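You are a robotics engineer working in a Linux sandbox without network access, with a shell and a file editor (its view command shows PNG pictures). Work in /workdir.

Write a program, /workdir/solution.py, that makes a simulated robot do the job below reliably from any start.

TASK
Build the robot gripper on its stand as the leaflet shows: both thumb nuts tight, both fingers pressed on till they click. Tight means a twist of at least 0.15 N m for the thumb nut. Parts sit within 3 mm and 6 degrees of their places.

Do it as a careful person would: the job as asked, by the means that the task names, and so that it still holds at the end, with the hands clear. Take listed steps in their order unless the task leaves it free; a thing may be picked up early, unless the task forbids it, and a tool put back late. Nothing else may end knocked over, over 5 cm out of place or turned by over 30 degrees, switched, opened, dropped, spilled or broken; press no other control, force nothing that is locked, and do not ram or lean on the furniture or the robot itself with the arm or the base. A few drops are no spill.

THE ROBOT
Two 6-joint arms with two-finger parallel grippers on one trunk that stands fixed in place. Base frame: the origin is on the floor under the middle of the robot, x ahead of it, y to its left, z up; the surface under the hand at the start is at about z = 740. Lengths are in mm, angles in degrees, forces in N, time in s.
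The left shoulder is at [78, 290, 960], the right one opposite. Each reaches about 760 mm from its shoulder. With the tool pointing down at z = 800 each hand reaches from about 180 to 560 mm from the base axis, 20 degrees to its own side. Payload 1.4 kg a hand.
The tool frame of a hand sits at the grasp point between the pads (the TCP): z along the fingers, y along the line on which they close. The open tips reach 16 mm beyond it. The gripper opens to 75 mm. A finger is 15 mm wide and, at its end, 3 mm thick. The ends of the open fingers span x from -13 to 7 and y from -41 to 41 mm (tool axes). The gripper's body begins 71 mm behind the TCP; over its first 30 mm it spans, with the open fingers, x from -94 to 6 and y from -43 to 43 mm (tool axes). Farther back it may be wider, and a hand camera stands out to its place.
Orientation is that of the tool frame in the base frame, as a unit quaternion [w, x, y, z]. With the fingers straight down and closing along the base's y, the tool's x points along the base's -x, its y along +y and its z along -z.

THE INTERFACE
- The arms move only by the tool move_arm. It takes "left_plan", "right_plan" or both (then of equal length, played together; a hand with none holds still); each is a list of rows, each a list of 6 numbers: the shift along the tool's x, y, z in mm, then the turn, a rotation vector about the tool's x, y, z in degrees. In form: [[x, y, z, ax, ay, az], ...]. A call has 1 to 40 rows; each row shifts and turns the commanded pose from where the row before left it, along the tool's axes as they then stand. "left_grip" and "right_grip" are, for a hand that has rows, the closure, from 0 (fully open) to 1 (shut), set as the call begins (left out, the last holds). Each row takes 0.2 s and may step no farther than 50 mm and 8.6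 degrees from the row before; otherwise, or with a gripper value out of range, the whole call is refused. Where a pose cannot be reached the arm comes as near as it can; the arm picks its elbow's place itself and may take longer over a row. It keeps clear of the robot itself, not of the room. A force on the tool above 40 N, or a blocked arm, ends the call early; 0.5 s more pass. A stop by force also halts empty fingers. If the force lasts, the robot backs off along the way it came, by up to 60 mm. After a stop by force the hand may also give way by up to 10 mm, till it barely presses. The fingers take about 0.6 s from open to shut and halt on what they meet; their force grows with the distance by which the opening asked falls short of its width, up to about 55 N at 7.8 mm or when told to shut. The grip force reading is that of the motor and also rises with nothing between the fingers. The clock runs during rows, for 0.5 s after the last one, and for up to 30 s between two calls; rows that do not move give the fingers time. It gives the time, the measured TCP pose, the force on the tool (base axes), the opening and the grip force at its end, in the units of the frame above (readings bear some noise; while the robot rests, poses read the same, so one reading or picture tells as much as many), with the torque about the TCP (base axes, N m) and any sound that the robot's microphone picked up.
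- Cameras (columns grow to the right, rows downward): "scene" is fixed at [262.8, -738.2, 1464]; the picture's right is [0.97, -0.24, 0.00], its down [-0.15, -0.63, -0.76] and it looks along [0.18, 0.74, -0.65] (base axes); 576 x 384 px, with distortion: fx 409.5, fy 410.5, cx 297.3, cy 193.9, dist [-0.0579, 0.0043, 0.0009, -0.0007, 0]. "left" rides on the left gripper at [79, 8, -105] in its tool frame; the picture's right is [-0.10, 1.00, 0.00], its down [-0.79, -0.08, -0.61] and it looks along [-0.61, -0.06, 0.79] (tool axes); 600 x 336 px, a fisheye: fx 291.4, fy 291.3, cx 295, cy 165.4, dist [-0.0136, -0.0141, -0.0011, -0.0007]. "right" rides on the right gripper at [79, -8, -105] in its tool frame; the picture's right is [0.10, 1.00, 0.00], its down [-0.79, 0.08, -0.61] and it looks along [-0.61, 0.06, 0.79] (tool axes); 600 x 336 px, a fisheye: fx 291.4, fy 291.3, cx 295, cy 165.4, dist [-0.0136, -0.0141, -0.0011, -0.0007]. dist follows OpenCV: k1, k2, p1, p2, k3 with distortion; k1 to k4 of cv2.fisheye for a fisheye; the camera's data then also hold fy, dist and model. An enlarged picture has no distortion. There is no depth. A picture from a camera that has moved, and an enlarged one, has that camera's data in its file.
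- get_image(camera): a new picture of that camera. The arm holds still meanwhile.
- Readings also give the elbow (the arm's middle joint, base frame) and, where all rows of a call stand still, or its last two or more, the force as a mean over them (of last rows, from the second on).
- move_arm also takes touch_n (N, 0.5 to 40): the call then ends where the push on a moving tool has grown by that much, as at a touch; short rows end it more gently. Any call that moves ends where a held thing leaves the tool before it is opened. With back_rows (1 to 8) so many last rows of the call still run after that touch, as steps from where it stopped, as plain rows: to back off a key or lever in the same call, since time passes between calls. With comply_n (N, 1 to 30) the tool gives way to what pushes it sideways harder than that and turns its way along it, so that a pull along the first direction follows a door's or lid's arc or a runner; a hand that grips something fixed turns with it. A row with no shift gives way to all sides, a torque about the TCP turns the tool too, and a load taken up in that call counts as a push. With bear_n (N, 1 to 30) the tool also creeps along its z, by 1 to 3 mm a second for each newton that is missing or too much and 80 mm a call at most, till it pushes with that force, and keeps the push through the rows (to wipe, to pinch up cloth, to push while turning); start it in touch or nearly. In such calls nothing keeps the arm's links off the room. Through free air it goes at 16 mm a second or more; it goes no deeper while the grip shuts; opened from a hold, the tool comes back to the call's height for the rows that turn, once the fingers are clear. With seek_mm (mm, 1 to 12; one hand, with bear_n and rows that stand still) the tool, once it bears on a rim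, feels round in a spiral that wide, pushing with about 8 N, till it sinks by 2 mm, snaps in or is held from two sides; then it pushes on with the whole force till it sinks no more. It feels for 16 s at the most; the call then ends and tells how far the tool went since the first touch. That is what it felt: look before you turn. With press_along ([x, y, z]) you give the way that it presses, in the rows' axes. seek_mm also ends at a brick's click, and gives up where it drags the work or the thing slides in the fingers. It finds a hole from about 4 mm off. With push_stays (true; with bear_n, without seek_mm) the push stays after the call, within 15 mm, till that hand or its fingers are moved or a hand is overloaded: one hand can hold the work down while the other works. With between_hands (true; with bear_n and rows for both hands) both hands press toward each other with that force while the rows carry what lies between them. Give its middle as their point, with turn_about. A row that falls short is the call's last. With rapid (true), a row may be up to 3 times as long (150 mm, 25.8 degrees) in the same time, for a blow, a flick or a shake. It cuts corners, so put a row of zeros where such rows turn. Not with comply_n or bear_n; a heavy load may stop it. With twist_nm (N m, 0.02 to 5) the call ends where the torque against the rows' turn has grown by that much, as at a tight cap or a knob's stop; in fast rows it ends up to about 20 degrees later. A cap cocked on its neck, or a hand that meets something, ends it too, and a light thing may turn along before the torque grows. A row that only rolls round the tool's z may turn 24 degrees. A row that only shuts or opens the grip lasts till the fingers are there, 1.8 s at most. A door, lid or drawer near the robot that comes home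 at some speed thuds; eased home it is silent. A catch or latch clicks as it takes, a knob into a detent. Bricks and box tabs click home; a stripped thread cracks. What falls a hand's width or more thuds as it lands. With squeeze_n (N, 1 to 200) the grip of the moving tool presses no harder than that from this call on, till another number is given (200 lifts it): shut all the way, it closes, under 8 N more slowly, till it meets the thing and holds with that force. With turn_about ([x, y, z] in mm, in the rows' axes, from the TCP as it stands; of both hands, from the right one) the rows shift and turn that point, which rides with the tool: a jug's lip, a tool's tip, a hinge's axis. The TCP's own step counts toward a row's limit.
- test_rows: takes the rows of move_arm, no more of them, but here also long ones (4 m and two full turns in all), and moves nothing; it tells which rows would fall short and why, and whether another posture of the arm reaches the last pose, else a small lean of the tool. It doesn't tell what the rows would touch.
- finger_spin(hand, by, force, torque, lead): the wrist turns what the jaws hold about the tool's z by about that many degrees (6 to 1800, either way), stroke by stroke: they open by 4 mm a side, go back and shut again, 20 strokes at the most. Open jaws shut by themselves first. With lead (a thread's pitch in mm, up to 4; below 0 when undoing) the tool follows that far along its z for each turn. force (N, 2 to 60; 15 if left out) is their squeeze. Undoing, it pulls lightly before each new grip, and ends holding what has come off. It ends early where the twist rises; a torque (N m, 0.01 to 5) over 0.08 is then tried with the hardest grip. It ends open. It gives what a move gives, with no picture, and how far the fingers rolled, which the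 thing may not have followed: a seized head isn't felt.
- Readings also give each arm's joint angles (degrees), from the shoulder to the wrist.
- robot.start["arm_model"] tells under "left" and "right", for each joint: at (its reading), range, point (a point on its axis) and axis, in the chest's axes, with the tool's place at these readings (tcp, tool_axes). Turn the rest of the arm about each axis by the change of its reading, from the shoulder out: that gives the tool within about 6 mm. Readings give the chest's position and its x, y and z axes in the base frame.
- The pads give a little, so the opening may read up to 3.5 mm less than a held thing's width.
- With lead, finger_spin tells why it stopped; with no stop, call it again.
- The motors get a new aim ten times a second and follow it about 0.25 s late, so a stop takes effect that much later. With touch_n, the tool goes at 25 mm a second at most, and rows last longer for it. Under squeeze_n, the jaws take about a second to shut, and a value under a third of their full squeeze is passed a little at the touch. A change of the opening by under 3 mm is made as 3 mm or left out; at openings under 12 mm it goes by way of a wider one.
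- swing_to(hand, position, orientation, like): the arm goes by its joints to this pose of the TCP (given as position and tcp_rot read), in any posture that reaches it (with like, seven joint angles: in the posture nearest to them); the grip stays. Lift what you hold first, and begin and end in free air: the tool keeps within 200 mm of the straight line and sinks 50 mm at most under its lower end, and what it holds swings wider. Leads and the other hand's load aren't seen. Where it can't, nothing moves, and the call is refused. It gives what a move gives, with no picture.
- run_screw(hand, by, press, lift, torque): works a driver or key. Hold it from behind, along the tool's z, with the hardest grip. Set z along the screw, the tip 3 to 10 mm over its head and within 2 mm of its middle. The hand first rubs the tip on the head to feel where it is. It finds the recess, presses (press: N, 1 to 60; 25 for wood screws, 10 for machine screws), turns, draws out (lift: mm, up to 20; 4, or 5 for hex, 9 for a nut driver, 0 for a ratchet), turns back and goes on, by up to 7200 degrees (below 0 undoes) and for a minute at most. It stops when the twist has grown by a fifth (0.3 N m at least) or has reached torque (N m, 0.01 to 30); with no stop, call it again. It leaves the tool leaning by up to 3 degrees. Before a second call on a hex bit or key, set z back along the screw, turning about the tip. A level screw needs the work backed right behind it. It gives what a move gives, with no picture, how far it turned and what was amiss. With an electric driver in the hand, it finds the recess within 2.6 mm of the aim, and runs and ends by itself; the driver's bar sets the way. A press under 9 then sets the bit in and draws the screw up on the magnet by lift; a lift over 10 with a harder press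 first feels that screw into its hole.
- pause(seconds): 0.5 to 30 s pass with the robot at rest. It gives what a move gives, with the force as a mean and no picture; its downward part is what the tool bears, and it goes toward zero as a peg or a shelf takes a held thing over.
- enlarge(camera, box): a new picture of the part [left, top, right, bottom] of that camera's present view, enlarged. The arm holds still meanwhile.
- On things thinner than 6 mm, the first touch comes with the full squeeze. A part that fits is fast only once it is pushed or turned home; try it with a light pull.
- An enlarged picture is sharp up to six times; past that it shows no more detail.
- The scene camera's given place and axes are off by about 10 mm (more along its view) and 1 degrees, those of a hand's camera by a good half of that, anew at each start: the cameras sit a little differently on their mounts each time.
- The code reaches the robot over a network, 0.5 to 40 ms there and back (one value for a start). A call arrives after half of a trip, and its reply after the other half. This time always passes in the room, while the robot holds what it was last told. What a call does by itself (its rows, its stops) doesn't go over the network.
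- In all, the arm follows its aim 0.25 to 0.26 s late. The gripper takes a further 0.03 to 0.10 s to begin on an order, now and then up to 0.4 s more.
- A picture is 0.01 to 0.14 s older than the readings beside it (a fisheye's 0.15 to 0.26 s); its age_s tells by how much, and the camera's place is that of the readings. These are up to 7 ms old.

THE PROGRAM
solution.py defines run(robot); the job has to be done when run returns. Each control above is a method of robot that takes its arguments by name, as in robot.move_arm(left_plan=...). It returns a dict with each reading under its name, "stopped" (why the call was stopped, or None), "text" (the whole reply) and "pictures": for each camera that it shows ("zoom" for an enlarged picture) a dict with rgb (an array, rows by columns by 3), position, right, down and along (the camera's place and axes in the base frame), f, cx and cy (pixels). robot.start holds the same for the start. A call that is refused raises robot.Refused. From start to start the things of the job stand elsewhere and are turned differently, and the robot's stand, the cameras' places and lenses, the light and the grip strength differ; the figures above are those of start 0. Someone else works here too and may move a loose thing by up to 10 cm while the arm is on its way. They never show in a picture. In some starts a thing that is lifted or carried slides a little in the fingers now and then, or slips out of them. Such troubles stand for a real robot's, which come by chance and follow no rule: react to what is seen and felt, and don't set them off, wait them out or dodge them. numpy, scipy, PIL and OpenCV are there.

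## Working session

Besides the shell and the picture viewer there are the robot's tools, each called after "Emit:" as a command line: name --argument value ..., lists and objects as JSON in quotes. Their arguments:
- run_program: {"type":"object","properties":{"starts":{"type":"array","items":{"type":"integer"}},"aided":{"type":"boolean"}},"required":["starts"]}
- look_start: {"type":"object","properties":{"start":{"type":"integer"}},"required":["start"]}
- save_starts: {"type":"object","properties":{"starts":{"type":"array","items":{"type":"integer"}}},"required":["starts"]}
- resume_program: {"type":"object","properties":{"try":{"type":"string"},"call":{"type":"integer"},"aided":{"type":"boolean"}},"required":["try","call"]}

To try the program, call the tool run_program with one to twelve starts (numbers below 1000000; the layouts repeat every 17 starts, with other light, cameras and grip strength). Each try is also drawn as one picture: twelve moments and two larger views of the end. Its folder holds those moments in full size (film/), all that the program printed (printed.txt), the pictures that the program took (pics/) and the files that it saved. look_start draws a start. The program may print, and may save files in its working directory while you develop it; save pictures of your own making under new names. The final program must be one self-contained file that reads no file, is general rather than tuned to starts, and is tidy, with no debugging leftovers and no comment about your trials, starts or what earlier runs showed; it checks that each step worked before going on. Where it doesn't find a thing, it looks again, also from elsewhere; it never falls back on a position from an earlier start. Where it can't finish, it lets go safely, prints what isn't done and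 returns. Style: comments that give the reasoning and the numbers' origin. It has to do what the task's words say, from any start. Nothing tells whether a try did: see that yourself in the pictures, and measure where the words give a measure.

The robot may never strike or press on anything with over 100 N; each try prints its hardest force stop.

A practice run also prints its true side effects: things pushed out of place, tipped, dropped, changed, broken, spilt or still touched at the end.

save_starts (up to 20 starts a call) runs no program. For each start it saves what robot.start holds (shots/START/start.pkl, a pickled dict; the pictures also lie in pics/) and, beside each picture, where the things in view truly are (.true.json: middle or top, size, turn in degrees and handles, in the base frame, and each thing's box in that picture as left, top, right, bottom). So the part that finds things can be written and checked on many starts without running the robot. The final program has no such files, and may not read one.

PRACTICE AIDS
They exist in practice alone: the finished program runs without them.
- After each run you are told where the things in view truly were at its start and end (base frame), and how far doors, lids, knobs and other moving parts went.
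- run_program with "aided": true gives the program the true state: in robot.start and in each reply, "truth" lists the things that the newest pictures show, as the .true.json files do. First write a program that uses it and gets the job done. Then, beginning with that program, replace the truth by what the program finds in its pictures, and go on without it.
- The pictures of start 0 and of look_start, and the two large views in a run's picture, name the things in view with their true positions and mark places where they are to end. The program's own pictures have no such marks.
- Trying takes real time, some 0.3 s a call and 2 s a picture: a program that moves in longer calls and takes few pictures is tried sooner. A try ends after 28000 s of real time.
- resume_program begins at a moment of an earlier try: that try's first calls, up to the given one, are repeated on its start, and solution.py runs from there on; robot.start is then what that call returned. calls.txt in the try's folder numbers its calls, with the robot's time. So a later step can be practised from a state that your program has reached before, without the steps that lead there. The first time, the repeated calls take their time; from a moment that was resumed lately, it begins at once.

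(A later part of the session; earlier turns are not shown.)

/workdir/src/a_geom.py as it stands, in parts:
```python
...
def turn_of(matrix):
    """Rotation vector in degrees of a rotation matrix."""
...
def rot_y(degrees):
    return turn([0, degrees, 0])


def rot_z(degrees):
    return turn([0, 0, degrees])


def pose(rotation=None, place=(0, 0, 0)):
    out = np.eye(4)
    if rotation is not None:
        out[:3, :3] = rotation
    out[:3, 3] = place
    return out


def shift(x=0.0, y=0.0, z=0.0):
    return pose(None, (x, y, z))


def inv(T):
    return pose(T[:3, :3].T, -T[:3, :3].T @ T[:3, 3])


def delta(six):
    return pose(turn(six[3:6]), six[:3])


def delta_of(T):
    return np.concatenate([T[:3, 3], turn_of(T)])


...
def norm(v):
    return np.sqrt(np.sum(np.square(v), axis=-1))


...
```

```bash
cd /workdir && cat > src/c_chain.py <<'E'
from b_fit import *


# ----------------------------------------------------------------------------------------------
# The arm's kinematics. Joint angles are six numbers in degrees; arrays of them are taken as well.
# ----------------------------------------------------------------------------------------------

JOINTS = [0, 1, 3, 4, 5, 6]  # of the seven angles in a reading, the third belongs to no joint


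def spin(axis, degrees):
    """Rotation matrices about the x, y or z axis (0, 1, 2) for an array of angles."""
    a = np.radians(degrees)
    out = np.zeros(np.shape(a) + (3, 3))
    i, j = (axis + 1) % 3, (axis + 2) % 3
    out[..., axis, axis] = 1
    out[..., i, i] = out[..., j, j] = np.cos(a)
    out[..., j, i] = np.sin(a)
    out[..., i, j] = -out[..., j, i]
    return out


def poses(rotations, places):
    out = np.zeros(np.broadcast_shapes(rotations.shape[:-2], np.shape(places)[:-1]) + (4, 4))
    out[..., :3, :3], out[..., :3, 3], out[..., 3, 3] = rotations, places, 1
    return out


class Chain:
    """An upright swivel, three parallel hinges, and two wrist axes that meet in a point. The
    lengths are taken from the robot's own arm model."""

    def __init__(self, model, chest):
        point, axis = np.array(model["point"], float)[JOINTS] + chest, np.array(model["axis"], float)[JOINTS]
        at = np.array(model["at"], float)[JOINTS]
        self.limits = np.array(model["range"], float)[JOINTS]
        self.sign = np.sign(axis[0, 2])  # the left arm mirrors the right one
        self.foot = np.r_[point[0, :2], point[1, 2]]
        self.shoulder = norm(point[1] - self.foot)
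        self.upper, self.fore = norm(point[2] - point[1]), norm(point[3] - point[2])
        self.crank = at[1] + at[2] - np.degrees(np.arccos((point[3, 2] - point[2, 2]) / self.fore))
        wrist = point[4] + axis[4] * (axis[4] @ (point[5] - point[4]))
        self.neck = norm(wrist - point[3])
        self.hand = np.array(model["tool_axes"], float) @ (np.array(model["tcp"]) + chest - wrist)

    def links(self, q):
        """Places of shoulder, elbow, wrist hinge and wrist point, and the rotations after joints 1, 4, 5, 6."""
        q = np.asarray(q, float)
        swivel = spin(2, self.sign * q[..., 0])
        pitches = np.cumsum(q[..., 1:4], -1) - [0, self.crank, 0]
        places = [self.foot + self.shoulder * swivel[..., 0]]
        for k, length in enumerate((self.upper, self.fore, self.neck)):
            a = np.radians(pitches[..., k, None])
            places.append(places[-1] + length * (np.sin(a) * swivel[..., 0] + np.cos(a) * swivel[..., 2]))
        pitched = swivel @ spin(1, pitches[..., 2])
        nodded = pitched @ spin(0, self.sign * (q[..., 4] - 90))
        return places, (swivel, pitched, nodded, nodded @ spin(2, self.sign * q[..., 5]))

    def tool(self, q):
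        places, turns = self.links(q)
        return poses(turns[3], places[3] + turns[3] @ self.hand)

    def jacobian(self, q):
        """Shift (mm) and turn (degrees) of the tool, in base axes, for each degree of each joint."""
        places, turns = self.links(q)
        axes = np.array([self.sign * turns[0][:, 2]] + [turns[0][:, 1]] * 3
                        + [self.sign * turns[1][:, 0], self.sign * turns[2][:, 2]])
        arms = places[3] + turns[3] @ self.hand - np.array([self.foot] + places + places[3:])
        return np.vstack([np.radians(np.cross(axes, arms)).T, axes.T])

    def joints(self, T):
        """Joint angles, elbow up, for tool poses; NaN where the arm is too short."""
        R = T[..., :3, :3]
        wrist = T[..., :3, 3] - R @ self.hand - self.foot
        azimuth = np.degrees(np.arctan2(wrist[..., 1], wrist[..., 0]))
        R = spin(2, -azimuth) @ R
        nod = -np.degrees(np.arcsin(np.clip(R[..., 1, 2], -1, 1)))
        pitch = np.degrees(np.arctan2(R[..., 0, 2], R[..., 2, 2])) % 360
        roll = np.degrees(np.arctan2(R[..., 1, 0], R[..., 1, 1]))
        r = norm(wrist[..., :2]) - self.shoulder - self.neck * np.sin(np.radians(pitch))
        z = wrist[..., 2] - self.neck * np.cos(np.radians(pitch))
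        cos = (r * r + z * z - self.upper ** 2 - self.fore ** 2) / (2 * self.upper * self.fore)
        bend = np.arccos(np.where(np.abs(cos) <= 1, cos, np.nan))
        rise = np.degrees(np.arctan2(r, z) - np.arctan2(self.fore * np.sin(bend), self.upper + self.fore * cos))
        elbow = np.degrees(bend) + self.crank
        return np.stack([self.sign * azimuth, rise, elbow, pitch - rise - elbow,
                         90 + self.sign * nod, self.sign * roll], -1)

    def margin(self, q):
        """Degrees to the nearest joint limit, or to a stretched elbow; far below zero out of reach."""
        low = np.maximum(self.limits[:, 0], [-np.inf, -np.inf, self.crank + 15, -np.inf, -np.inf, -np.inf])
        return np.nan_to_num(np.minimum(q - low, self.limits[:, 1] - q).min(-1), nan=-999.0)
E
cat > tmp/h2.py <<'E'
import sys; sys.path.insert(0,'dev')
from pm import *
from c_chain import *
st=pickle.load(open('shots/10/start.pkl','rb'))
for s in (10,27):
  sh=pickle.load(open(f'tmp/calb{s}.pkl','rb'))
  for side in('left','right'):
    c=Chain(st['arm_model'][side],np.array([0,0,960.])); print(c.foot,c.shoulder,c.upper,c.fore,c.crank,c.neck,c.hand)
    X=[x for x in sh if x['side']==side]
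    q=np.array([x['q'] for x in X]); T=c.tool(q); print(np.abs(c.joints(T)-q).max())
    print('T-fk',np.mean([delta_of(inv(a)@x['T']) for a,x in zip(T,X)],0),np.std([delta_of(inv(a)@x['T']) for a,x in zip(T,X)],0))
    cam=[inv(a)@x['told'] for a,x in zip(T,X)]; M=cam[0]@delta(np.mean([delta_of(inv(cam[0])@k) for k in cam],0)); print(M[:3,3])
    T2=np.array([x['told']@inv(M) for x in X]); print('q',(c.joints(T2)-q).std(0),'T',np.std([delta_of(inv(a)@x['T']) for a,x in zip(T2,X)],0))
    J=c.jacobian(q[3]); e=1e-4; print(np.abs(J-np.array([np.r_[c.tool(q[3]+e*d)[:3,3]-T[3][:3,3],turn_of(c.tool(q[3]+e*d)[:3,:3]@T[3][:3,:3].T)]/e for d in np.eye(6)]).T).max())
E
python tmp/h2.py
```

```text
[ 60. 300. 960.] 19.955199823604882 263.97821879844554 252.1452160958046 13.760630658887436 73.99704242105814 [ 44.1   -0.08 166.23]
2.5224267119483557e-13
T-fk [-0.21  0.05  0.14 -0.   -0.01 -0.  ] [0.31 0.29 0.3  0.06 0.06 0.05]
[  78.61    6.76 -105.1 ]
q [0.07 0.17 0.32 0.15 0.04 0.06] T [0.57 0.54 0.19 0.05 0.04 0.05]
5.779577777254019e-06
[  60. -300.  960.] 20.012246250733575 263.99714013602494 252.20836623712546 13.753316685165487 73.9751593506815 [ 44.01   0.02 166.22]
1.1368683772161603e-13
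T-fk [ 0.13  0.05  0.15 -0.02  0.03 -0.02] [0.26 0.23 0.24 0.05 0.05 0.07]
[  79.24   -8.58 -105.35]
q [0.06 0.12 0.2  0.08 0.04 0.06] T [0.73 0.46 0.27 0.07 0.05 0.05]
5.953807844960579e-06
[ 60. 300. 960.] 19.955199823604882 263.97821879844554 252.1452160958046 13.760630658887436 73.99704242105814 [ 44.1   -0.08 166.23]
8.526512829121202e-14
T-fk [-0.15 -0.08  0.12  0.01  0.    0.02] [0.34 0.25 0.22 0.06 0.05 0.06]
[  79.27    6.91 -105.31]
q [0.04 0.14 0.29 0.12 0.04 0.05] T [0.63 0.4  0.19 0.05 0.07 0.05]
5.766934923379097e-06
[  60. -300.  960.] 20.012246250733575 263.99714013602494 252.20836623712546 13.753316685165487 73.9751593506815 [ 44.01   0.02 166.22]
9.947598300641403e-14
T-fk [-0.04 -0.12  0.1   0.01 -0.   -0.01] [0.26 0.27 0.3  0.08 0.07 0.06]
[  79.63   -8.42 -105.34]
q [0.06 0.07 0.13 0.08 0.04 0.06] T [0.72 0.55 0.12 0.06 0.06 0.04]
5.939009725342004e-06
```

```bash
cd /workdir && cat > dev/lib1.py <<'E'
import sys; sys.path[:0]=['/workdir/src','/workdir/dev']
from c_chain import *
import pickle,time
np.set_printoptions(precision=2,suppress=True,linewidth=170)
DOWN=np.diag([-1.,1,-1])
class A1:
    def __init__(s,robot,side):
        s.robot,s.side=robot,side
        s.c=Chain(robot.start['arm_model'][side],np.array([0,0,960.])); s.take(robot.start); s.cmd=s.q.copy(); s.log=[]
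    def take(s,r):
        s.r=r; w,x,y,z=r[s.side+'_tcp_rot']
        s.T=pose(Rotation.from_quat([x,y,z,w]).as_matrix(),r[s.side+'_position'])
        q=np.array(r[s.side+'_joint angles'])[JOINTS]; s.qr=q; s.q=q
        s.F=np.array(r[s.side+'_contact_force']); s.M=np.array(r[s.side+'_moment']); s.w=r[s.side+'_width']
    def rows(s,qs):
        Ts=s.c.tool(np.vstack([s.cmd,qs])); return [[float(v) for v in delta_of(inv(a)@b)] for a,b in zip(Ts,Ts[1:])]
    def play(s,qs,grip=None,tag='',**kw):
        a={s.side+'_plan':s.rows(qs)}
        if grip is not None: a[s.side+'_grip']=float(grip)
        r=s.robot.move_arm(**a,**kw); s.cmd=np.array(qs[-1],float); s.take(r)
        s.log.append(dict(tag=tag,cmd=s.cmd.copy(),q=s.q.copy(),T=s.T.copy(),F=s.F,M=s.M,t=r['t'],stopped=r['stopped'],qs=np.array(qs)))
        if r['stopped']: print('STOP',r['stopped'])
        return r
    def path(s,q,q0=None):
        q0=s.cmd if q0 is None else q0
        for n in range(1,60):
            qs=q0+np.outer(np.arange(n+1)/n,q-q0); Ts=s.c.tool(qs); R=np.array([delta_of(inv(a)@b) for a,b in zip(Ts,Ts[1:])])
            if norm(R[:,:3]).max()<48 and norm(R[:,3:]).max()<8.4: return qs[1:]
    def goq(s,q,**kw): return s.play(s.path(q),**kw)
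    def go(s,T,**kw):
        q=s.c.joints(T); assert s.c.margin(q)>1,q
        return s.goq(q,**kw)
E
cat > solution.py <<'E'
import sys; sys.path.insert(0,'/workdir/dev')
from lib1 import *
def run(robot):
    a=A1(robot,'left'); b=A1(robot,'right'); rng=np.random.default_rng(0)
    b.go(pose(DOWN,(300,-400,1000)))
    T=pose(rot_z(-20)@rot_y(-18)@DOWN,(450,0,950)); a.go(T); q0=a.cmd.copy()
    def one(tag,qs):
        a.play(qs,tag=tag); a.play([a.cmd],tag=tag+'_rest')
    for name,n,amp,hold in [('slow',8,2.5,0),('mid',4,2.5,0),('fast',2,2.5,0)]:
        for sg in (np.array([1,1,-1,1,1,1]),-np.array([1,1,-1,1,1,1])):
            for k in range(5):
                q=q0+rng.uniform(-.5,.5,6); pre=q-sg*amp*np.array([1,1.4,1,1,1,1])
                one(f'{name}{sg[0]}',np.vstack([a.path(pre),pre,pre+np.outer(np.arange(1,n+1)/n,q-pre)]))
    for name,amps in [('dith',[2.5,-2.1,1.8,-1.6,1.4,-1.25,1.1,-1.0,0.9,-.8,0]),('dith2',[2.5,2.5,-2.1,-2.1,1.8,1.8,-1.5,-1.5,1.25,1.25,-1.0,-1,0.8,.8,0])]:
        for k in range(5):
            q=q0+rng.uniform(-.5,.5,6); band=np.array([.45,1.2,-.7,.6,.8,.55])*0.8
            one(name,np.vstack([a.path(q),q+np.outer(amps,band)]))
    q=a.cmd.copy()
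    for k in range(24): q=q+0.15*np.array([1,1.5,-1,1,1,1]); a.play([q],tag='stair')
    pickle.dump(a.log,open('log.pkl','wb'))
E
```

```text
(no output)
```

Emit:
run_program --starts '[10,3]'

```text
start 10: the program ran to its end; ended at 142 s after 106 calls; force stops 0; side effects: none; picture: runs/009_start10/film.png
truly, at the start (base frame, mm): gear motor middle [358.0, -232.0, 769.0], turned -120.0 degrees; driver board middle [549.0, 171.0, 764.0], turned -87.0 degrees; capacitor middle [326.0, 110.0, 755.0], turned -106.0 degrees; gripper shell middle [542.0, 272.0, 763.0], turned 34.0 degrees; guide deck middle [321.0, 278.0, 748.0], turned 111.0 degrees; brass pinion middle [282.0, 39.0, 750.0], turned -92.0 degrees; slotted cover middle [519.0, -314.0, 761.0], turned -73.0 degrees; toothed rack middle [416.0, 99.0, 757.0], turned -89.0 degrees; finger pad middle [350.0, -371.0, 753.0], turned 30.0 degrees; toothed rack middle [557.0, -59.0, 757.0], turned 98.0 degrees; finger pad middle [554.0, -453.0, 753.0], turned -90.0 degrees; camera mast middle [551.0, 120.0, 776.0], turned -87.0 degrees; wrist camera middle [272.0, -429.0, 752.0], turned 126.0 degrees; thumb nut middle [414.0, -339.0, 749.0], turned -4.0 degrees; gripper finger middle [251.0, -350.0, 748.0], turned 13.0 degrees; thumb nut middle [297.0, -153.0, 749.0], turned -134.0 degrees
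truly, at the end (base frame, mm): gear motor middle [358.0, -232.0, 769.0], turned -120.0 degrees; driver board middle [549.0, 171.0, 764.0], turned -87.0 degrees; capacitor middle [326.0, 110.0, 755.0], turned -106.0 degrees; gripper shell middle [542.0, 272.0, 763.0], turned 34.0 degrees; guide deck middle [321.0, 278.0, 748.0], turned 111.0 degrees; brass pinion middle [282.0, 39.0, 750.0], turned -92.0 degrees; slotted cover middle [519.0, -314.0, 761.0], turned -73.0 degrees; toothed rack middle [416.0, 99.0, 757.0], turned -89.0 degrees; finger pad middle [350.0, -371.0, 753.0], turned 30.0 degrees; toothed rack middle [557.0, -59.0, 757.0], turned 98.0 degrees; finger pad middle [554.0, -453.0, 753.0], turned -90.0 degrees; camera mast middle [551.0, 120.0, 776.0], turned -87.0 degrees; wrist camera middle [272.0, -429.0, 752.0], turned 126.0 degrees; thumb nut middle [414.0, -339.0, 749.0], turned -4.0 degrees; gripper finger middle [251.0, -350.0, 748.0], turned 13.0 degrees; thumb nut middle [297.0, -153.0, 749.0], turned -134.0 degrees

start 3: the program ran to its end; ended at 141 s after 106 calls; force stops 0; side effects: none; picture: runs/009_start3/film.png
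truly, at the start (base frame, mm): gear motor middle [369.0, -59.0, 769.0], turned 110.0 degrees; driver board middle [584.0, 126.0, 764.0], turned -92.0 degrees; capacitor middle [434.0, 42.0, 755.0], turned 116.0 degrees; gripper shell middle [603.0, 268.0, 763.0], turned 163.0 degrees; guide deck middle [407.0, 335.0, 748.0], turned -100.0 degrees; brass pinion middle [323.0, -3.0, 750.0], turned -84.0 degrees; slotted cover middle [574.0, -423.0, 761.0], turned -86.0 degrees; toothed rack middle [276.0, 412.0, 757.0], turned 167.0 degrees; finger pad middle [358.0, -349.0, 753.0], turned 140.0 degrees; toothed rack middle [447.0, 161.0, 757.0], turned 41.0 degrees; finger pad middle [295.0, -214.0, 753.0], turned 109.0 degrees; camera mast middle [582.0, 75.0, 776.0], turned -92.0 degrees; wrist camera middle [336.0, 154.0, 752.0], turned 19.0 degrees; thumb nut middle [542.0, -313.0, 749.0], turned 29.0 degrees; gripper finger middle [304.0, -142.0, 748.0], turned -125.0 degrees; thumb nut middle [265.0, -392.0, 749.0], turned -136.0 degrees
truly, at the end (base frame, mm): gear motor middle [369.0, -59.0, 769.0], turned 110.0 degrees; driver board middle [584.0, 126.0, 764.0], turned -92.0 degrees; capacitor middle [434.0, 42.0, 755.0], turned 116.0 degrees; gripper shell middle [603.0, 268.0, 763.0], turned 163.0 degrees; guide deck middle [407.0, 335.0, 748.0], turned -100.0 degrees; brass pinion middle [323.0, -3.0, 750.0], turned -84.0 degrees; slotted cover middle [574.0, -423.0, 761.0], turned -86.0 degrees; toothed rack middle [276.0, 412.0, 757.0], turned 167.0 degrees; finger pad middle [358.0, -349.0, 753.0], turned 140.0 degrees; toothed rack middle [447.0, 161.0, 757.0], turned 41.0 degrees; finger pad middle [295.0, -214.0, 753.0], turned 109.0 degrees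; camera mast middle [582.0, 75.0, 776.0], turned -92.0 degrees; wrist camera middle [336.0, 154.0, 752.0], turned 19.0 degrees; thumb nut middle [542.0, -313.0, 749.0], turned 29.0 degrees; gripper finger middle [304.0, -142.0, 748.0], turned -125.0 degrees; thumb nut middle [265.0, -392.0, 749.0], turned -136.0 degrees
```

```bash
cd /workdir && cat > tmp/h3.py <<'E'
import sys; sys.path.insert(0,'dev')
from lib1 import *
import collections
for st in (10,3):
    log=pickle.load(open(f'runs/009_start{st}/log.pkl','rb')); D=collections.defaultdict(list)
    for l in log: D[l['tag']].append(l['cmd']-l['q'])
    for k,v in D.items():
        if k!='stair' and k: print(f'{k:12}',np.mean(v,0),np.std(v,0))
    if st==10:
        S=[l for l in log if l['tag']=='stair']
        for l in S: print(l['cmd']-l['q'],l['q']-S[0]['q'])
E
python tmp/h3.py
```

```text
slow1        [ 0.44  1.52 -1.29  0.95  0.88  0.7 ] [0.06 0.28 0.46 0.22 0.06 0.13]
slow1_rest   [ 0.4   1.5  -1.25  0.75  0.82  0.62] [0.04 0.27 0.46 0.27 0.05 0.11]
slow-1       [-0.37 -1.49 -0.22 -0.51 -0.62 -0.43] [0.04 0.22 0.54 0.27 0.03 0.11]
slow-1_rest  [-0.37 -1.41 -0.34 -0.29 -0.54 -0.35] [0.04 0.27 0.47 0.24 0.05 0.12]
mid1         [ 0.34  1.89 -1.86  1.3   0.93  0.61] [0.06 0.16 0.28 0.13 0.1  0.13]
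mid1_rest    [ 0.34  1.77 -1.72  1.12  0.75  0.47] [0.06 0.13 0.25 0.16 0.12 0.11]
mid-1        [-0.43 -1.36 -0.34 -0.51 -0.78 -0.61] [0.09 0.32 0.56 0.27 0.12 0.07]
mid-1_rest   [-0.43 -1.3  -0.36 -0.43 -0.62 -0.43] [0.09 0.35 0.57 0.32 0.15 0.1 ]
fast1        [ 0.18  2.07 -2.07  1.54  0.97  0.77] [0.06 0.25 0.64 0.3  0.1  0.05]
fast1_rest   [ 0.2   1.99 -1.95  1.42  0.83  0.63] [0.06 0.22 0.62 0.33 0.13 0.08]
fast-1       [-0.26 -1.31 -0.34 -0.46 -0.74 -0.62] [0.06 0.13 0.42 0.22 0.04 0.11]
fast-1_rest  [-0.24 -1.27 -0.32 -0.4  -0.56 -0.46] [0.06 0.11 0.4  0.25 0.07 0.12]
dith         [-0.2   0.18 -1.53  0.6  -0.17 -0.11] [0.09 0.43 0.32 0.16 0.16 0.09]
dith_rest    [-0.2   0.16 -1.55  0.6  -0.19 -0.13] [0.09 0.41 0.26 0.14 0.12 0.11]
dith2        [-0.09  0.2  -1.43  0.57 -0.03  0.05] [0.05 0.08 0.48 0.27 0.11 0.07]
dith2_rest   [-0.09  0.2  -1.37  0.57  0.01  0.05] [0.05 0.08 0.49 0.27 0.07 0.07]
[ 0.04  0.34 -1.02  0.51  0.29  0.31] [0. 0. 0. 0. 0. 0.]
[ 0.19  0.56 -1.07  0.66  0.44  0.36] [ 0.   0.  -0.1  0.   0.   0.1]
[ 0.34  0.89 -2.12  1.01  0.59  0.51] [ 0.  -0.1  0.8 -0.2  0.   0.1]
[ 0.39  1.01 -1.47  0.96  0.74  0.36] [0.1 0.  0.  0.  0.  0.4]
[ 0.34  1.34 -1.42  0.91  0.79  0.51] [ 0.3 -0.1 -0.2  0.2  0.1  0.4]
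[ 0.39  1.46 -1.47  0.96  0.84  0.56] [ 0.4  0.  -0.3  0.3  0.2  0.5]
[ 0.24  1.29 -0.72  0.51  0.69  0.41] [ 0.7  0.4 -1.2  0.9  0.5  0.8]
[ 0.29  1.41 -0.77  0.46  0.74  0.36] [ 0.8  0.5 -1.3  1.1  0.6  1. ]
[ 0.34  1.54 -1.42  0.51  0.89  0.41] [ 0.9  0.6 -0.8  1.2  0.6  1.1]
[ 0.39  1.86 -1.77  0.86  0.94  0.56] [ 1.   0.5 -0.6  1.   0.7  1.1]
[ 0.44  1.99 -1.92  0.91  0.89  0.41] [ 1.1  0.6 -0.6  1.1  0.9  1.4]
[ 0.29  1.61 -1.67  0.96  0.84  0.46] [ 1.4  1.2 -1.   1.2  1.1  1.5]
[ 0.34  1.74 -1.72  1.01  0.99  0.61] [ 1.5  1.3 -1.1  1.3  1.1  1.5]
[ 0.29  1.56 -1.57  0.96  0.84  0.46] [ 1.7  1.7 -1.4  1.5  1.4  1.8]
[ 0.34  1.69 -1.62  1.01  0.89  0.51] [ 1.8  1.8 -1.5  1.6  1.5  1.9]
[ 0.49  1.91 -1.77  1.16  1.04  0.66] [ 1.8  1.8 -1.5  1.6  1.5  1.9]
[ 0.34  2.14 -1.92  1.31  0.99  0.31] [ 2.1  1.8 -1.5  1.6  1.7  2.4]
[ 0.39  2.26 -2.07  1.46  0.94  0.46] [ 2.2  1.9 -1.5  1.6  1.9  2.4]
[ 0.24  1.59 -1.52  1.21  0.79  0.21] [ 2.5  2.8 -2.2  2.   2.2  2.8]
[ 0.29  1.71 -1.57  1.26  0.74  0.36] [ 2.6  2.9 -2.3  2.1  2.4  2.8]
[ 0.34  1.94 -1.72  1.41  0.89  0.41] [ 2.7  2.9 -2.3  2.1  2.4  2.9]
[ 0.19  1.56 -1.77  1.16  0.74  0.26] [ 3.   3.5 -2.4  2.5  2.7  3.2]
[ 0.34  1.69 -1.72  1.11  0.89  0.41] [ 3.   3.6 -2.6  2.7  2.7  3.2]
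[ 0.29  1.21 -0.87  0.76  0.94  0.46] [ 3.2  4.3 -3.6  3.2  2.8  3.3]
slow1        [ 0.37  1.28 -0.72  0.73  0.84  0.64] [0.09 0.27 0.32 0.24 0.12 0.05]
slow1_rest   [ 0.35  1.24 -0.68  0.57  0.74  0.58] [0.09 0.25 0.36 0.32 0.12 0.11]
slow-1       [-0.37 -1.21 -0.49 -0.24 -0.82 -0.5 ] [0.04 0.21 0.39 0.29 0.07 0.09]
slow-1_rest  [-0.35 -1.11 -0.59  0.   -0.74 -0.38] [0.04 0.16 0.41 0.27 0.05 0.09]
mid1         [ 0.29  1.57 -1.48  1.21  0.85  0.57] [0.15 0.17 0.39 0.18 0.15 0.2 ]
mid1_rest    [ 0.27  1.55 -1.4   1.11  0.67  0.43] [0.17 0.18 0.35 0.22 0.14 0.18]
mid-1        [-0.39 -1.43  0.03 -0.74 -0.87 -0.59] [0.07 0.03 0.38 0.19 0.11 0.12]
mid-1_rest   [-0.37 -1.35  0.01 -0.66 -0.75 -0.55] [0.07 0.12 0.4  0.24 0.03 0.09]
fast1        [ 0.23  1.87 -2.29  1.48  0.9   0.77] [0.05 0.3  0.51 0.33 0.06 0.12]
fast1_rest   [ 0.17  1.89 -2.25  1.44  0.74  0.55] [0.04 0.29 0.52 0.34 0.08 0.14]
fast-1       [-0.23 -1.07 -0.7  -0.25 -0.93 -0.61] [0.1  0.48 0.86 0.5  0.08 0.13]
fast-1_rest  [-0.23 -0.93 -0.9   0.01 -0.77 -0.43] [0.1  0.55 0.83 0.49 0.07 0.1 ]
dith         [-0.18 -0.4  -1.23  0.46 -0.25 -0.13] [0.07 0.23 0.36 0.28 0.12 0.09]
dith_rest    [-0.16 -0.38 -1.25  0.48 -0.25 -0.13] [0.09 0.26 0.33 0.24 0.12 0.09]
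dith2        [-0.17  0.09 -0.86  0.42 -0.09 -0.1 ] [0.07 0.4  0.64 0.31 0.06 0.09]
dith2_rest   [-0.17  0.09 -0.86  0.42 -0.09 -0.1 ] [0.07 0.4  0.64 0.31 0.06 0.09]
```

```bash
cd /workdir && cat > tmp/h3.py <<'E'
import sys; sys.path.insert(0,'dev')
from lib1 import *
import collections
for st in (10,3):
    c=Chain(pickle.load(open(f'shots/{st}/start.pkl','rb'))['arm_model']['left'],np.array([0,0,960.]))
    log=pickle.load(open(f'runs/009_start{st}/log.pkl','rb')); D=collections.defaultdict(list)
    print(log[0]['cmd'])
    def err(l):
        C=c.tool(l['cmd']); return np.r_[rot_z(l['cmd'][0])@(l['T'][:3,3]-C[:3,3]),turn_of(l['T'][:3,:3]@C[:3,:3].T)]
    for l in log: D[l['tag']].append(err(l))
    for k,v in D.items():
        if k!='stair' and 'rest' in k: print(f'{k:12}',np.mean(v,0),np.std(v,0))
    if st==10:
        S=[l for l in log if l['tag']=='stair']
        for l in S: print(err(l),l['cmd']-c.joints(l['T']),c.joints(l['T'])-l['q'],l['F'])
E
python tmp/h3.py
```

```text
[37.9  47.63 43.64 71.55 95.45 17.07]
slow1_rest   [-0.55  1.81  6.55 -1.05 -0.42 -0.39] [0.7  0.42 0.56 0.13 0.11 0.13]
slow-1_rest  [ -2.5   -1.68 -13.21   1.55   1.29   0.17] [0.89 0.47 1.39 0.15 0.25 0.1 ]
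mid1_rest    [-0.75  0.95  6.87 -1.13 -0.52 -0.4 ] [0.48 0.49 0.79 0.15 0.08 0.08]
mid-1_rest   [ -3.    -2.1  -12.48   1.62   1.26   0.18] [0.51 0.49 1.18 0.23 0.07 0.14]
fast1_rest   [-0.02 -0.38  7.73 -1.32 -0.75 -0.68] [1.1  0.34 1.65 0.15 0.23 0.09]
fast-1_rest  [ -2.77  -0.58 -11.99   1.51   1.3    0.39] [0.82 0.52 1.48 0.16 0.15 0.1 ]
dith_rest    [-2.12 -1.04 -5.68  0.55  0.53 -0.05] [0.82 0.36 3.86 0.45 0.36 0.11]
dith2_rest   [-1.97 -0.46 -4.95  0.39  0.47 -0.14] [0.65 0.55 2.01 0.14 0.21 0.05]
[-0.98  0.1  -1.55  0.    0.24 -0.26] [ 0.07  0.22 -0.74  0.35  0.23  0.27] [-0.03  0.11 -0.28  0.16  0.06  0.04] [ 1.6 -0.8 -0.2]
[-0.72  0.89 -0.25 -0.2   0.14 -0.29] [ 0.2   0.39 -0.75  0.42  0.38  0.4 ] [-0.01  0.18 -0.31  0.23  0.06 -0.04] [ 3.4 -2.8  2. ]
[-2.39  1.58 -2.35 -0.22  0.48 -0.3 ] [ 0.36  0.81 -1.96  0.96  0.64  0.51] [-0.02  0.08 -0.15  0.04 -0.05  0.01] [-4.5  3.8 -1.7]
[-0.34  1.23  1.85 -0.77 -0.03 -0.14] [ 0.36  0.9  -1.25  0.87  0.7   0.31] [ 0.03  0.11 -0.22  0.09  0.03  0.05] [0.9 0.  0.5]
[-0.35  0.78  4.05 -0.96 -0.26 -0.41] [ 0.31  1.3  -1.49  1.04  0.78  0.53] [ 0.03  0.04  0.07 -0.13  0.01 -0.02] [-6.5  6.  -3.5]
[-0.22  0.96  5.44 -1.16 -0.36 -0.56] [ 0.36  1.51 -1.55  1.12  0.92  0.7 ] [ 0.02 -0.04  0.09 -0.16 -0.08 -0.14] [-1.1  3.4 -0.6]
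[-0.    0.56  6.94 -1.05 -0.4  -0.32] [ 0.27  1.2  -0.65  0.46  0.71  0.41] [-0.03  0.09 -0.07  0.05 -0.03 -0.  ] [-7.5  8.2 -4.2]
[-0.09  0.55  7.93 -1.16 -0.5  -0.21] [ 0.28  1.42 -0.83  0.56  0.71  0.3 ] [ 0.01 -0.01  0.06 -0.1   0.03  0.06] [0.  1.2 0.9]
[-1.74  0.56  6.42 -0.93 -0.09 -0.31] [ 0.31  1.43 -1.15  0.42  0.81  0.42] [ 0.03  0.11 -0.26  0.09  0.08 -0.01] [ 2.4 -1.   1.8]
[-1.85  0.9   6.61 -1.01 -0.2  -0.44] [ 0.34  1.76 -1.71  0.81  0.84  0.58] [ 0.04  0.11 -0.06  0.04  0.09 -0.02] [-3.2  4.8 -2.2]
[-1.6   1.27  7.8  -1.15 -0.3  -0.21] [ 0.4   1.82 -1.57  0.75  0.84  0.41] [ 0.04  0.16 -0.35  0.16  0.05  0.  ] [-3.9  4.3 -0.4]
[-0.69  0.37  5.19 -1.07 -0.2  -0.43] [ 0.29  1.48 -1.54  0.96  0.86  0.53] [-0.    0.14 -0.13 -0.   -0.02 -0.07] [-8.2  7.5 -3.2]
[-0.53  1.18  6.37 -1.17 -0.31 -0.45] [ 0.39  1.6  -1.5   0.96  0.9   0.64] [-0.05  0.14 -0.21  0.04  0.09 -0.03] [-1.4  2.6  0.8]
[-0.54  0.16  5.36 -1.14 -0.21 -0.34] [ 0.28  1.52 -1.58  1.    0.88  0.42] [ 0.01  0.05  0.01 -0.05 -0.04  0.04] [-7.2  7.8 -2.4]
[-0.59  0.92  6.44 -1.24 -0.21 -0.24] [ 0.4   1.56 -1.41  0.85  0.96  0.42] [-0.06  0.13 -0.21  0.15 -0.07  0.09] [-2.4  3.4 -0.3]
[-0.35  1.8   7.52 -1.46 -0.29 -0.27] [ 0.54  1.77 -1.55  1.01  1.1   0.56] [-0.05  0.15 -0.22  0.15 -0.07  0.1 ] [-3.1  2.7  0. ]
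[-0.09  0.33  8.5  -1.6  -0.51 -0.17] [ 0.35  2.05 -1.85  1.26  1.    0.29] [-0.02  0.09 -0.06  0.05 -0.01  0.02] [-2.2  3.2 -0.9]
[ 0.32  0.55  9.58 -1.69 -0.72 -0.41] [ 0.36  2.25 -1.99  1.45  0.99  0.55] [ 0.03  0.01 -0.08  0.01 -0.05 -0.08] [-0.9  1.9  0.6]
[ 0.85  0.48  5.96 -1.29 -0.44 -0.23] [ 0.3   1.41 -1.27  1.07  0.81  0.35] [-0.06  0.17 -0.25  0.14 -0.02 -0.14] [-5.5  5.3 -1.8]
[ 0.96  0.44  6.93 -1.41 -0.65 -0.24] [ 0.28  1.76 -1.69  1.39  0.76  0.36] [ 0.01 -0.05  0.13 -0.14 -0.02  0.  ] [0.  2.4 1.7]
[ 1.44  0.45  8.31 -1.62 -0.74 -0.4 ] [ 0.31  1.86 -1.56  1.39  0.89  0.53] [ 0.03  0.08 -0.15  0.01 -0.   -0.11] [1.  0.5 2.6]
[-0.17 -0.03  4.78 -1.07 -0.25 -0.2 ] [ 0.22  1.45 -1.59  1.06  0.73  0.27] [-0.03  0.11 -0.18  0.1   0.01 -0.01] [-7.5  7.2 -2. ]
[-0.26  0.8   5.85 -1.16 -0.22 -0.19] [ 0.35  1.48 -1.4   0.89  0.83  0.37] [-0.01  0.2  -0.32  0.22  0.05  0.04] [-2.8  3.2  0.7]
[ 1.32  0.02  6.12 -1.35 -0.3  -0.46] [ 0.28  1.16 -0.75  0.78  0.96  0.56] [ 0.01  0.05 -0.12 -0.03 -0.02 -0.09] [-7.3  8.1 -1.9]
[37.91 47.55 43.79 71.48 95.45 17.09]
slow1_rest   [ 0.17  1.35  6.85 -1.09 -0.56 -0.42] [0.77 0.63 1.06 0.22 0.22 0.15]
slow-1_rest  [ -2.11  -1.07 -11.73   1.5    0.9    0.22] [0.21 0.56 0.86 0.09 0.04 0.1 ]
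mid1_rest    [ 0.18  0.48  6.45 -1.13 -0.64 -0.39] [0.96 1.03 0.8  0.2  0.15 0.04]
mid-1_rest   [ -3.09  -1.31 -11.4    1.65   1.17   0.37] [0.48 0.49 1.48 0.12 0.16 0.09]
fast1_rest   [-1.28 -0.19  5.11 -1.05 -0.48 -0.57] [1.07 0.4  1.69 0.27 0.28 0.13]
fast-1_rest  [ -3.25   0.02 -11.79   1.62   1.     0.41] [1.09 0.87 1.5  0.21 0.2  0.09]
dith_rest    [-2.19 -0.63 -8.89  0.9   0.75  0.1 ] [0.58 0.55 2.13 0.17 0.24 0.13]
dith2_rest   [-0.95 -1.26 -2.85  0.21  0.22 -0.04] [0.85 0.52 2.34 0.2  0.27 0.06]
```

```bash
cd /workdir && cat > solution.py <<'E'
import sys; sys.path.insert(0,'/workdir/dev')
from lib1 import *
def run(robot):
    a=A1(robot,'left'); b=A1(robot,'right'); rng=np.random.default_rng(0)
    b.go(pose(DOWN,(300,-400,1000)))
    T=pose(rot_z(0)@rot_y(-25)@DOWN,(500,300,950)); a.go(T); q0=a.cmd.copy()
    band=np.array([.45,1.2,-.7,.6,.8,.55])*0.8
    a.play(q0+np.outer([2.5,2.5,-2.1,-2.1,1.8,1.8,-1.5,-1.5,1.25,1.25,-1.0,-1,0.8,.8,0],band),tag='d')
    for k in range(6): a.play([a.cmd],tag='zero')
    for k in range(10): a.play([q0+0.002*(-1)**k],tag='tiny')
    for k in range(10): a.play([a.c.joints(shift(0,0,0.5*(-1)**k)@T)],tag='half')
    for k in range(1,25): a.play([a.c.joints(shift(0.5*k,0,0)@T)],tag='x')
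    T=a.c.tool(a.cmd)
    for k in range(1,25): a.play([a.c.joints(shift(0,0,-1*k)@T)],tag='z')
    for k in range(4):
        r=robot.pause(seconds=0.5); a.take(r); a.log.append(dict(tag='pause',cmd=a.cmd.copy(),q=a.q.copy(),T=a.T.copy(),F=a.F,M=a.M,t=r['t']))
    r=robot.get_image(camera='left'); print(r.keys(),r['text'])
    r=robot.test_rows(left_plan=[[0,0,1,0,0,0]]); print(r.keys(),r['text'])
    pickle.dump(a.log,open('log.pkl','wb'))
E
cat > tmp/h4.py <<'E'
import sys,glob; sys.path.insert(0,'dev')
from lib1 import *
fn=sorted(glob.glob('runs/*/log.pkl'))[-1]
c=Chain(pickle.load(open(f'shots/10/start.pkl','rb'))['arm_model']['left'],np.array([0,0,960.]))
log=pickle.load(open(fn,'rb')); print(log[0]['cmd']); T0=c.tool(log[0]['cmd'])
for l in log:
    J=c.jacobian(l['q']); tau=np.r_[l['F']/1000*180/np.pi,l['M']]@J
    print(f"{l['tag']:5}",(l['T']-T0)[:3,3].round(1),(l['cmd']-l['q']).round(1),tau.round(1))
E
```

```text
(no output)
```

Emit:
run_program --starts '[10]'

```text
start 10: the program ran to its end; ended at 66 s after 83 calls; force stops 0; side effects: none; picture: runs/010_start10/film.png
truly, at the start (base frame, mm): gear motor middle [358.0, -232.0, 769.0], turned -120.0 degrees; driver board middle [549.0, 171.0, 764.0], turned -87.0 degrees; capacitor middle [326.0, 110.0, 755.0], turned -106.0 degrees; gripper shell middle [542.0, 272.0, 763.0], turned 34.0 degrees; guide deck middle [321.0, 278.0, 748.0], turned 111.0 degrees; brass pinion middle [282.0, 39.0, 750.0], turned -92.0 degrees; slotted cover middle [519.0, -314.0, 761.0], turned -73.0 degrees; toothed rack middle [416.0, 99.0, 757.0], turned -89.0 degrees; finger pad middle [350.0, -371.0, 753.0], turned 30.0 degrees; toothed rack middle [557.0, -59.0, 757.0], turned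 98.0 degrees; finger pad middle [554.0, -453.0, 753.0], turned -90.0 degrees; camera mast middle [551.0, 120.0, 776.0], turned -87.0 degrees; wrist camera middle [272.0, -429.0, 752.0], turned 126.0 degrees; thumb nut middle [414.0, -339.0, 749.0], turned -4.0 degrees; gripper finger middle [251.0, -350.0, 748.0], turned 13.0 degrees; thumb nut middle [297.0, -153.0, 749.0], turned -134.0 degrees
truly, at the end (base frame, mm): gear motor middle [358.0, -232.0, 769.0], turned -120.0 degrees; driver board middle [549.0, 171.0, 764.0], turned -87.0 degrees; capacitor middle [326.0, 110.0, 755.0], turned -106.0 degrees; gripper shell middle [542.0, 272.0, 763.0], turned 34.0 degrees; guide deck middle [321.0, 278.0, 748.0], turned 111.0 degrees; brass pinion middle [282.0, 39.0, 750.0], turned -92.0 degrees; slotted cover middle [519.0, -314.0, 761.0], turned -73.0 degrees; toothed rack middle [416.0, 99.0, 757.0], turned -89.0 degrees; finger pad middle [350.0, -371.0, 753.0], turned 30.0 degrees; toothed rack middle [557.0, -59.0, 757.0], turned 98.0 degrees; finger pad middle [554.0, -453.0, 753.0], turned -90.0 degrees; camera mast middle [551.0, 120.0, 776.0], turned -87.0 degrees; wrist camera middle [272.0, -429.0, 752.0], turned 126.0 degrees; thumb nut middle [414.0, -339.0, 749.0], turned -4.0 degrees; gripper finger middle [251.0, -350.0, 748.0], turned 13.0 degrees; thumb nut middle [297.0, -153.0, 749.0], turned -134.0 degrees
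dict_keys(['stopped', 'text', 'taken', 'pictures']) taken
dict_keys(['stopped', 'text', 'every row is in reach', 'pictures']) every row is in reach
```

```bash
cd /workdir && python tmp/h4.py
```

```text
[-0.01 23.86 83.32 47.82 90.   -0.01]
      [-9.8  0.3 -2.8] [-0.1  1.  -1.6 -0.8 -0.2  0.6] [ 0.2  1.   2.5  1.9 -0.  -0.1]
d     [-0.3 -0.7 -3.1] [-0.1 -0.3 -0.2  0.  -0.1 -0. ] [-0.  -0.2 -0.9 -0.8 -0.   0. ]
zero  [-0.3 -0.7 -3.1] [-0.1 -0.3 -0.2  0.  -0.1 -0. ] [-0.1 -0.7 -1.  -0.6  0.   0. ]
zero  [-0.3 -0.7 -3.1] [-0.1 -0.3 -0.2  0.1 -0.1 -0. ] [-0.1 -0.3 -0.9 -0.7  0.  -0. ]
zero  [-0.3 -0.7 -3.1] [-0.1 -0.3 -0.2  0.1 -0.1 -0. ] [ 0.3  0.  -0.8 -0.7 -0.1  0. ]
zero  [-0.4 -0.7 -3.1] [-0.1 -0.3 -0.2  0.1 -0.1 -0. ] [-0.  -0.2 -1.  -0.8  0.  -0. ]
zero  [-0.4 -0.7 -3.1] [-0.1 -0.3 -0.2  0.1 -0.1 -0. ] [-0.  -0.1 -0.8 -0.7  0.  -0. ]
zero  [-0.4 -0.7 -3.1] [-0.1 -0.3 -0.2  0.1 -0.1 -0. ] [ 0.2 -0.2 -1.1 -0.9 -0.1  0. ]
tiny  [-0.4 -0.7 -3.1] [-0.1 -0.3 -0.2  0.1 -0.1 -0. ] [-0.1 -0.3 -0.8 -0.6  0.1 -0. ]
tiny  [-0.4 -0.7 -3.1] [-0.1 -0.3 -0.2  0.1 -0.1 -0. ] [-0.4 -0.2 -0.8 -0.7  0.1 -0. ]
tiny  [-0.4 -0.3 -3.1] [-0.1 -0.3 -0.2  0.1 -0.1 -0. ] [ 0.1 -0.4 -1.  -0.7 -0.   0. ]
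tiny  [-0.5 -0.3 -3.1] [-0.1 -0.3 -0.2  0.1 -0.1 -0. ] [ 0.2  0.2 -0.3 -0.3 -0.1  0. ]
tiny  [-0.5 -0.3 -3.1] [-0.1 -0.3 -0.2  0.1 -0.1 -0. ] [ 0.  -0.1 -0.7 -0.6 -0.   0. ]
tiny  [-0.5 -0.5 -3. ] [-0.1 -0.3 -0.2  0.1 -0.1 -0. ] [-0.2 -0.7 -1.5 -1.   0.1  0. ]
tiny  [-0.5 -0.5 -3. ] [-0.1 -0.3 -0.3  0.1 -0.1 -0. ] [-0.3 -0.2 -1.2 -1.   0.1 -0. ]
tiny  [-0.5 -0.5 -3. ] [-0.1 -0.2 -0.3  0.1 -0.1 -0. ] [-0.3 -0.9 -1.5 -0.8  0.1 -0.1]
tiny  [-0.6 -0.5 -3. ] [-0.1 -0.2 -0.3  0.1 -0.1 -0. ] [ 0.4 -0.4 -1.3 -0.9 -0.2  0.1]
tiny  [-0.6 -0.4 -3. ] [-0.1 -0.2 -0.3  0.1 -0.1 -0. ] [-0.4  0.  -0.8 -0.7  0.1 -0.1]
half  [-0.6 -0.5 -3. ] [-0.1 -0.2 -0.4  0.2 -0.1 -0. ] [-0.1 -0.4 -1.1 -0.8  0.   0. ]
half  [-0.6 -0.2 -3.1] [-0.1 -0.2 -0.2  0.  -0.1 -0. ] [-0.2 -0.3 -0.7 -0.5  0.1 -0. ]
half  [-0.6 -0.5 -3.1] [-0.1 -0.2 -0.4  0.2 -0.1 -0. ] [-0.2  0.1 -0.1 -0.2  0.1 -0. ]
half  [-0.6 -0.5 -3. ] [-0.1 -0.2 -0.2  0.  -0.1 -0. ] [ 0.  -0.6 -1.6 -1.2 -0.   0. ]
half  [-0.7 -0.2 -3. ] [-0.1 -0.2 -0.4  0.2 -0.1 -0. ] [-0.1  0.5  0.1 -0.1  0.1 -0. ]
half  [-0.7 -0.8 -3. ] [-0.1 -0.2 -0.2  0.  -0.1 -0. ] [-0.  -0.4 -0.9 -0.6  0.  -0. ]
half  [-0.7 -0.4 -3. ] [-0.1 -0.2 -0.4  0.2 -0.1 -0. ] [-0.1 -0.2 -0.8 -0.6  0.   0. ]
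half  [-0.7 -0.6 -3.1] [-0.1 -0.2 -0.2  0.  -0.1 -0. ] [-0.2 -0.5 -0.9 -0.6  0.1 -0. ]
half  [-0.7 -0.2 -3. ] [-0.1 -0.2 -0.4  0.2 -0.1 -0. ] [-0.1 -0.4 -0.9 -0.6  0.   0. ]
half  [-0.7 -0.2 -3. ] [-0.1 -0.2 -0.2  0.  -0.1 -0. ] [-0.  -0.3 -0.9 -0.7  0.   0. ]
x     [-0.7 -0.5 -3.1] [-0.1 -0.1 -0.4  0.2 -0.1 -0. ] [-0.5  0.  -0.1 -0.1  0.2  0. ]
x     [-0.7 -0.2 -3.1] [-0.1 -0.  -0.6  0.2 -0.1 -0. ] [ 0.2  0.3  0.4  0.2 -0.1  0.1]
x     [-0.7 -0.2 -3.1] [-0.1  0.1 -0.8  0.3 -0.1 -0. ] [-0.3  0.2  0.2  0.   0.1  0. ]
x     [-0.6 -0.6 -3.1] [-0.1  0.2 -0.9  0.3 -0.1 -0. ] [ 0.2  0.5  0.7  0.4 -0.1  0. ]
x     [-0.6 -0.6 -3.1] [-0.1  0.3 -1.1  0.4 -0.1 -0. ] [ 0.3  0.4  0.4  0.2 -0.1  0. ]
x     [-0.5 -0.4 -3.1] [-0.1  0.5 -1.3  0.4 -0.1 -0. ] [-0.2  1.1  1.6  1.   0.  -0. ]
x     [-0.5 -0.4 -3. ] [-0.1  0.6 -1.4  0.5 -0.1 -0. ] [-0.2  0.7  1.2  0.8  0.1  0. ]
x     [ 0.4 -0.4 -2.2] [-0.1  0.7 -1.4  0.5 -0.1 -0. ] [ 0.4  1.1  2.1  1.3 -0.1  0. ]
x     [ 1.2 -0.8 -1. ] [-0.1  0.8 -1.4  0.6 -0.1 -0. ] [ 0.   1.2  2.5  1.6 -0.   0. ]
x     [ 3.6 -0.2  2.3] [-0.1  0.8 -0.8  0.4 -0.1 -0. ] [-0.2  1.   2.4  1.7  0.1 -0. ]
x     [ 4.9 -0.3  4.4] [-0.1  0.9 -0.5  0.4 -0.1 -0. ] [ 0.1  1.2  2.6  1.8 -0.   0.1]
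x     [ 4.8 -0.6  3. ] [-0.1  0.9 -0.7  0.4 -0.1 -0. ] [ 0.   0.8  2.4  1.9  0.  -0. ]
x     [ 4.8 -0.6  3.1] [-0.1  1.  -0.9  0.5 -0.1 -0. ] [ 0.1  1.1  2.5  1.8 -0.   0. ]
x     [ 6.1 -0.2  4.2] [-0.1  1.  -0.6  0.3 -0.1 -0. ] [-0.1  1.   2.8  2.1  0.  -0. ]
x     [7.2 0.  3.7] [-0.1  0.8 -0.5  0.3 -0.1 -0. ] [ 0.1  1.4  2.7  1.8 -0.1  0. ]
x     [7.2 0.  3.8] [-0.1  0.9 -0.6  0.3 -0.1 -0. ] [ 0.1  1.   2.7  2.  -0.   0. ]
x     [7.2 0.  3.8] [-0.1  1.  -0.7  0.4 -0.1 -0. ] [ 0.2  1.4  2.8  1.9 -0.   0. ]
x     [ 9.2 -0.6  4.9] [-0.1  0.8 -0.2  0.1 -0.1 -0. ] [ 0.2  1.1  2.9  2.1 -0.1  0. ]
x     [ 9.  -0.6  4.9] [-0.1  0.9 -0.3  0.1 -0.1 -0. ] [-0.2  0.7  2.2  1.7  0.   0. ]
x     [ 9.4 -0.7  4.7] [-0.1  0.9 -0.4  0.2 -0.1 -0. ] [-0.2  1.3  2.8  1.9  0.1 -0. ]
x     [10.4 -0.5  4.7] [-0.1  0.7 -0.2  0.1 -0.1 -0. ] [ 0.3  1.3  2.7  1.9 -0.1 -0. ]
x     [10.5 -0.5  4.8] [-0.1  0.8 -0.3  0.2 -0.1 -0. ] [-0.3  1.2  2.7  1.9  0.1 -0. ]
x     [11.7 -0.3  4.7] [-0.1  0.8 -0.2  0.1 -0.1 -0. ] [ 0.2  1.3  2.9  2.  -0.1  0.1]
x     [11.7 -0.3  4.7] [-0.1  0.9 -0.4  0.2 -0.1 -0. ] [-0.1  0.7  2.3  1.8  0.   0. ]
z     [11.8 -0.1  4.7] [-0.   0.8 -0.  -0.  -0.1 -0. ] [0.  0.9 2.1 1.6 0.  0. ]
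z     [11.7 -0.3  3.7] [-0.1  0.7  0.2 -0.3 -0.1 -0. ] [-0.5  0.6  2.   1.6  0.2 -0.1]
z     [11.8 -0.5  3.7] [-0.1  0.7  0.4 -0.5 -0.1 -0. ] [ 0.1  0.3  1.5  1.3 -0.1  0. ]
z     [11.8 -0.2  3.7] [-0.1  0.7  0.6 -0.7 -0.1 -0. ] [-0.2  0.2  1.2  1.1  0.1 -0. ]
z     [11.8 -0.6  3.5] [-0.1  0.7  0.8 -0.9 -0.1 -0. ] [ 0.2 -0.   0.9  0.9 -0.1 -0. ]
z     [11.9 -0.7  3.3] [-0.1  0.7  1.  -1.2 -0.1 -0. ] [-0.5 -0.2  0.5  0.7  0.1 -0. ]
z     [11.9 -0.8  3.2] [-0.2  0.7  1.2 -1.4 -0.1 -0. ] [-0.  -0.3  0.3  0.6 -0.  -0. ]
z     [12.4 -0.9  3.4] [-0.2  0.7  1.4 -1.4 -0.1 -0. ] [-0.4 -0.8 -0.   0.5  0.2 -0.1]
z     [13.4 -0.6  3.2] [-0.1  0.7  1.5 -1.4 -0.1 -0. ] [ 0.5 -0.6 -0.4  0.  -0.2  0. ]
z     [12.6 -0.2  0.8] [-0.1  0.7  1.2 -1.3 -0.1 -0. ] [ 0.1 -1.2 -1.  -0.3 -0.   0. ]
z     [13.3 -0.4  0.6] [-0.1  0.7  1.4 -1.3 -0.1 -0. ] [-0.1 -1.5 -0.8  0.1  0.   0. ]
z     [14.  -0.8  0.2] [-0.1  0.7  1.5 -1.3 -0.1 -0. ] [-0.  -0.9 -0.7 -0.1 -0.   0. ]
z     [13.2 -0.5 -1.6] [-0.1  0.7  1.4 -1.3 -0.1 -0. ] [ 0.3 -1.1 -0.8 -0.1 -0.1  0. ]
z     [13.4 -0.5 -1.7] [-0.1  0.7  1.5 -1.4 -0.1 -0. ] [-0.1 -1.  -0.7 -0.   0.  -0. ]
z     [13.7 -0.6 -1.8] [-0.1  0.7  1.7 -1.5 -0.1 -0. ] [-0.3 -1.1 -0.5  0.2  0.1 -0. ]
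z     [14.4 -0.6 -2.6] [-0.1  0.6  1.9 -1.5 -0.1 -0. ] [-0.  -1.4 -1.2 -0.4  0.   0. ]
z     [13.8 -0.7 -4.6] [-0.1  0.7  1.7 -1.5 -0.1 -0. ] [-0.1 -1.2 -0.8 -0.1  0.1  0. ]
z     [13.  -0.8 -7.3] [-0.1  0.7  1.3 -1.4 -0.1 -0. ] [ 0.2 -0.9 -0.8 -0.2 -0.1  0. ]
z     [13.5 -0.7 -7.5] [-0.1  0.7  1.5 -1.3 -0.1 -0. ] [ 0.1 -1.7 -1.2 -0.2 -0.1  0. ]
z     [13.7 -0.7 -7.7] [-0.1  0.6  1.6 -1.4 -0.1 -0. ] [ 0.2 -1.1 -0.8 -0.1 -0.  -0. ]
z     [13.9 -0.3 -7.9] [-0.1  0.7  1.8 -1.5 -0.1 -0. ] [ 0.1 -0.6 -0.5 -0.  -0.   0. ]
z     [14.  -0.9 -8.8] [-0.2  0.7  1.8 -1.5 -0.1 -0. ] [-0.  -1.4 -0.9 -0.1  0.  -0. ]
z     [ 14.4  -0.2 -10.5] [-0.1  0.6  1.6 -1.5 -0.1 -0. ] [ 0.  -1.3 -0.9 -0.1 -0.   0. ]
z     [ 13.6  -0.4 -11.6] [-0.1  0.6  1.6 -1.6 -0.1 -0. ] [-0.1 -1.5 -1.2 -0.3  0.   0. ]
pause [ 13.7  -0.4 -11.8] [-0.1  0.6  1.6 -1.5 -0.1 -0. ] [-0.4 -0.9 -0.6 -0.1  0.2 -0. ]
pause [ 13.6  -0.4 -11.9] [-0.1  0.6  1.6 -1.5 -0.1 -0. ] [ 0.4 -1.  -0.8 -0.2 -0.1  0. ]
pause [ 13.5  -0.4 -12.1] [-0.1  0.6  1.6 -1.5 -0.1 -0. ] [-0.2 -0.8 -0.8 -0.3  0.1 -0. ]
pause [ 13.5  -0.4 -12.1] [-0.1  0.6  1.5 -1.5 -0.1 -0. ] [-0.2 -0.8 -0.7 -0.2  0.  -0. ]
```

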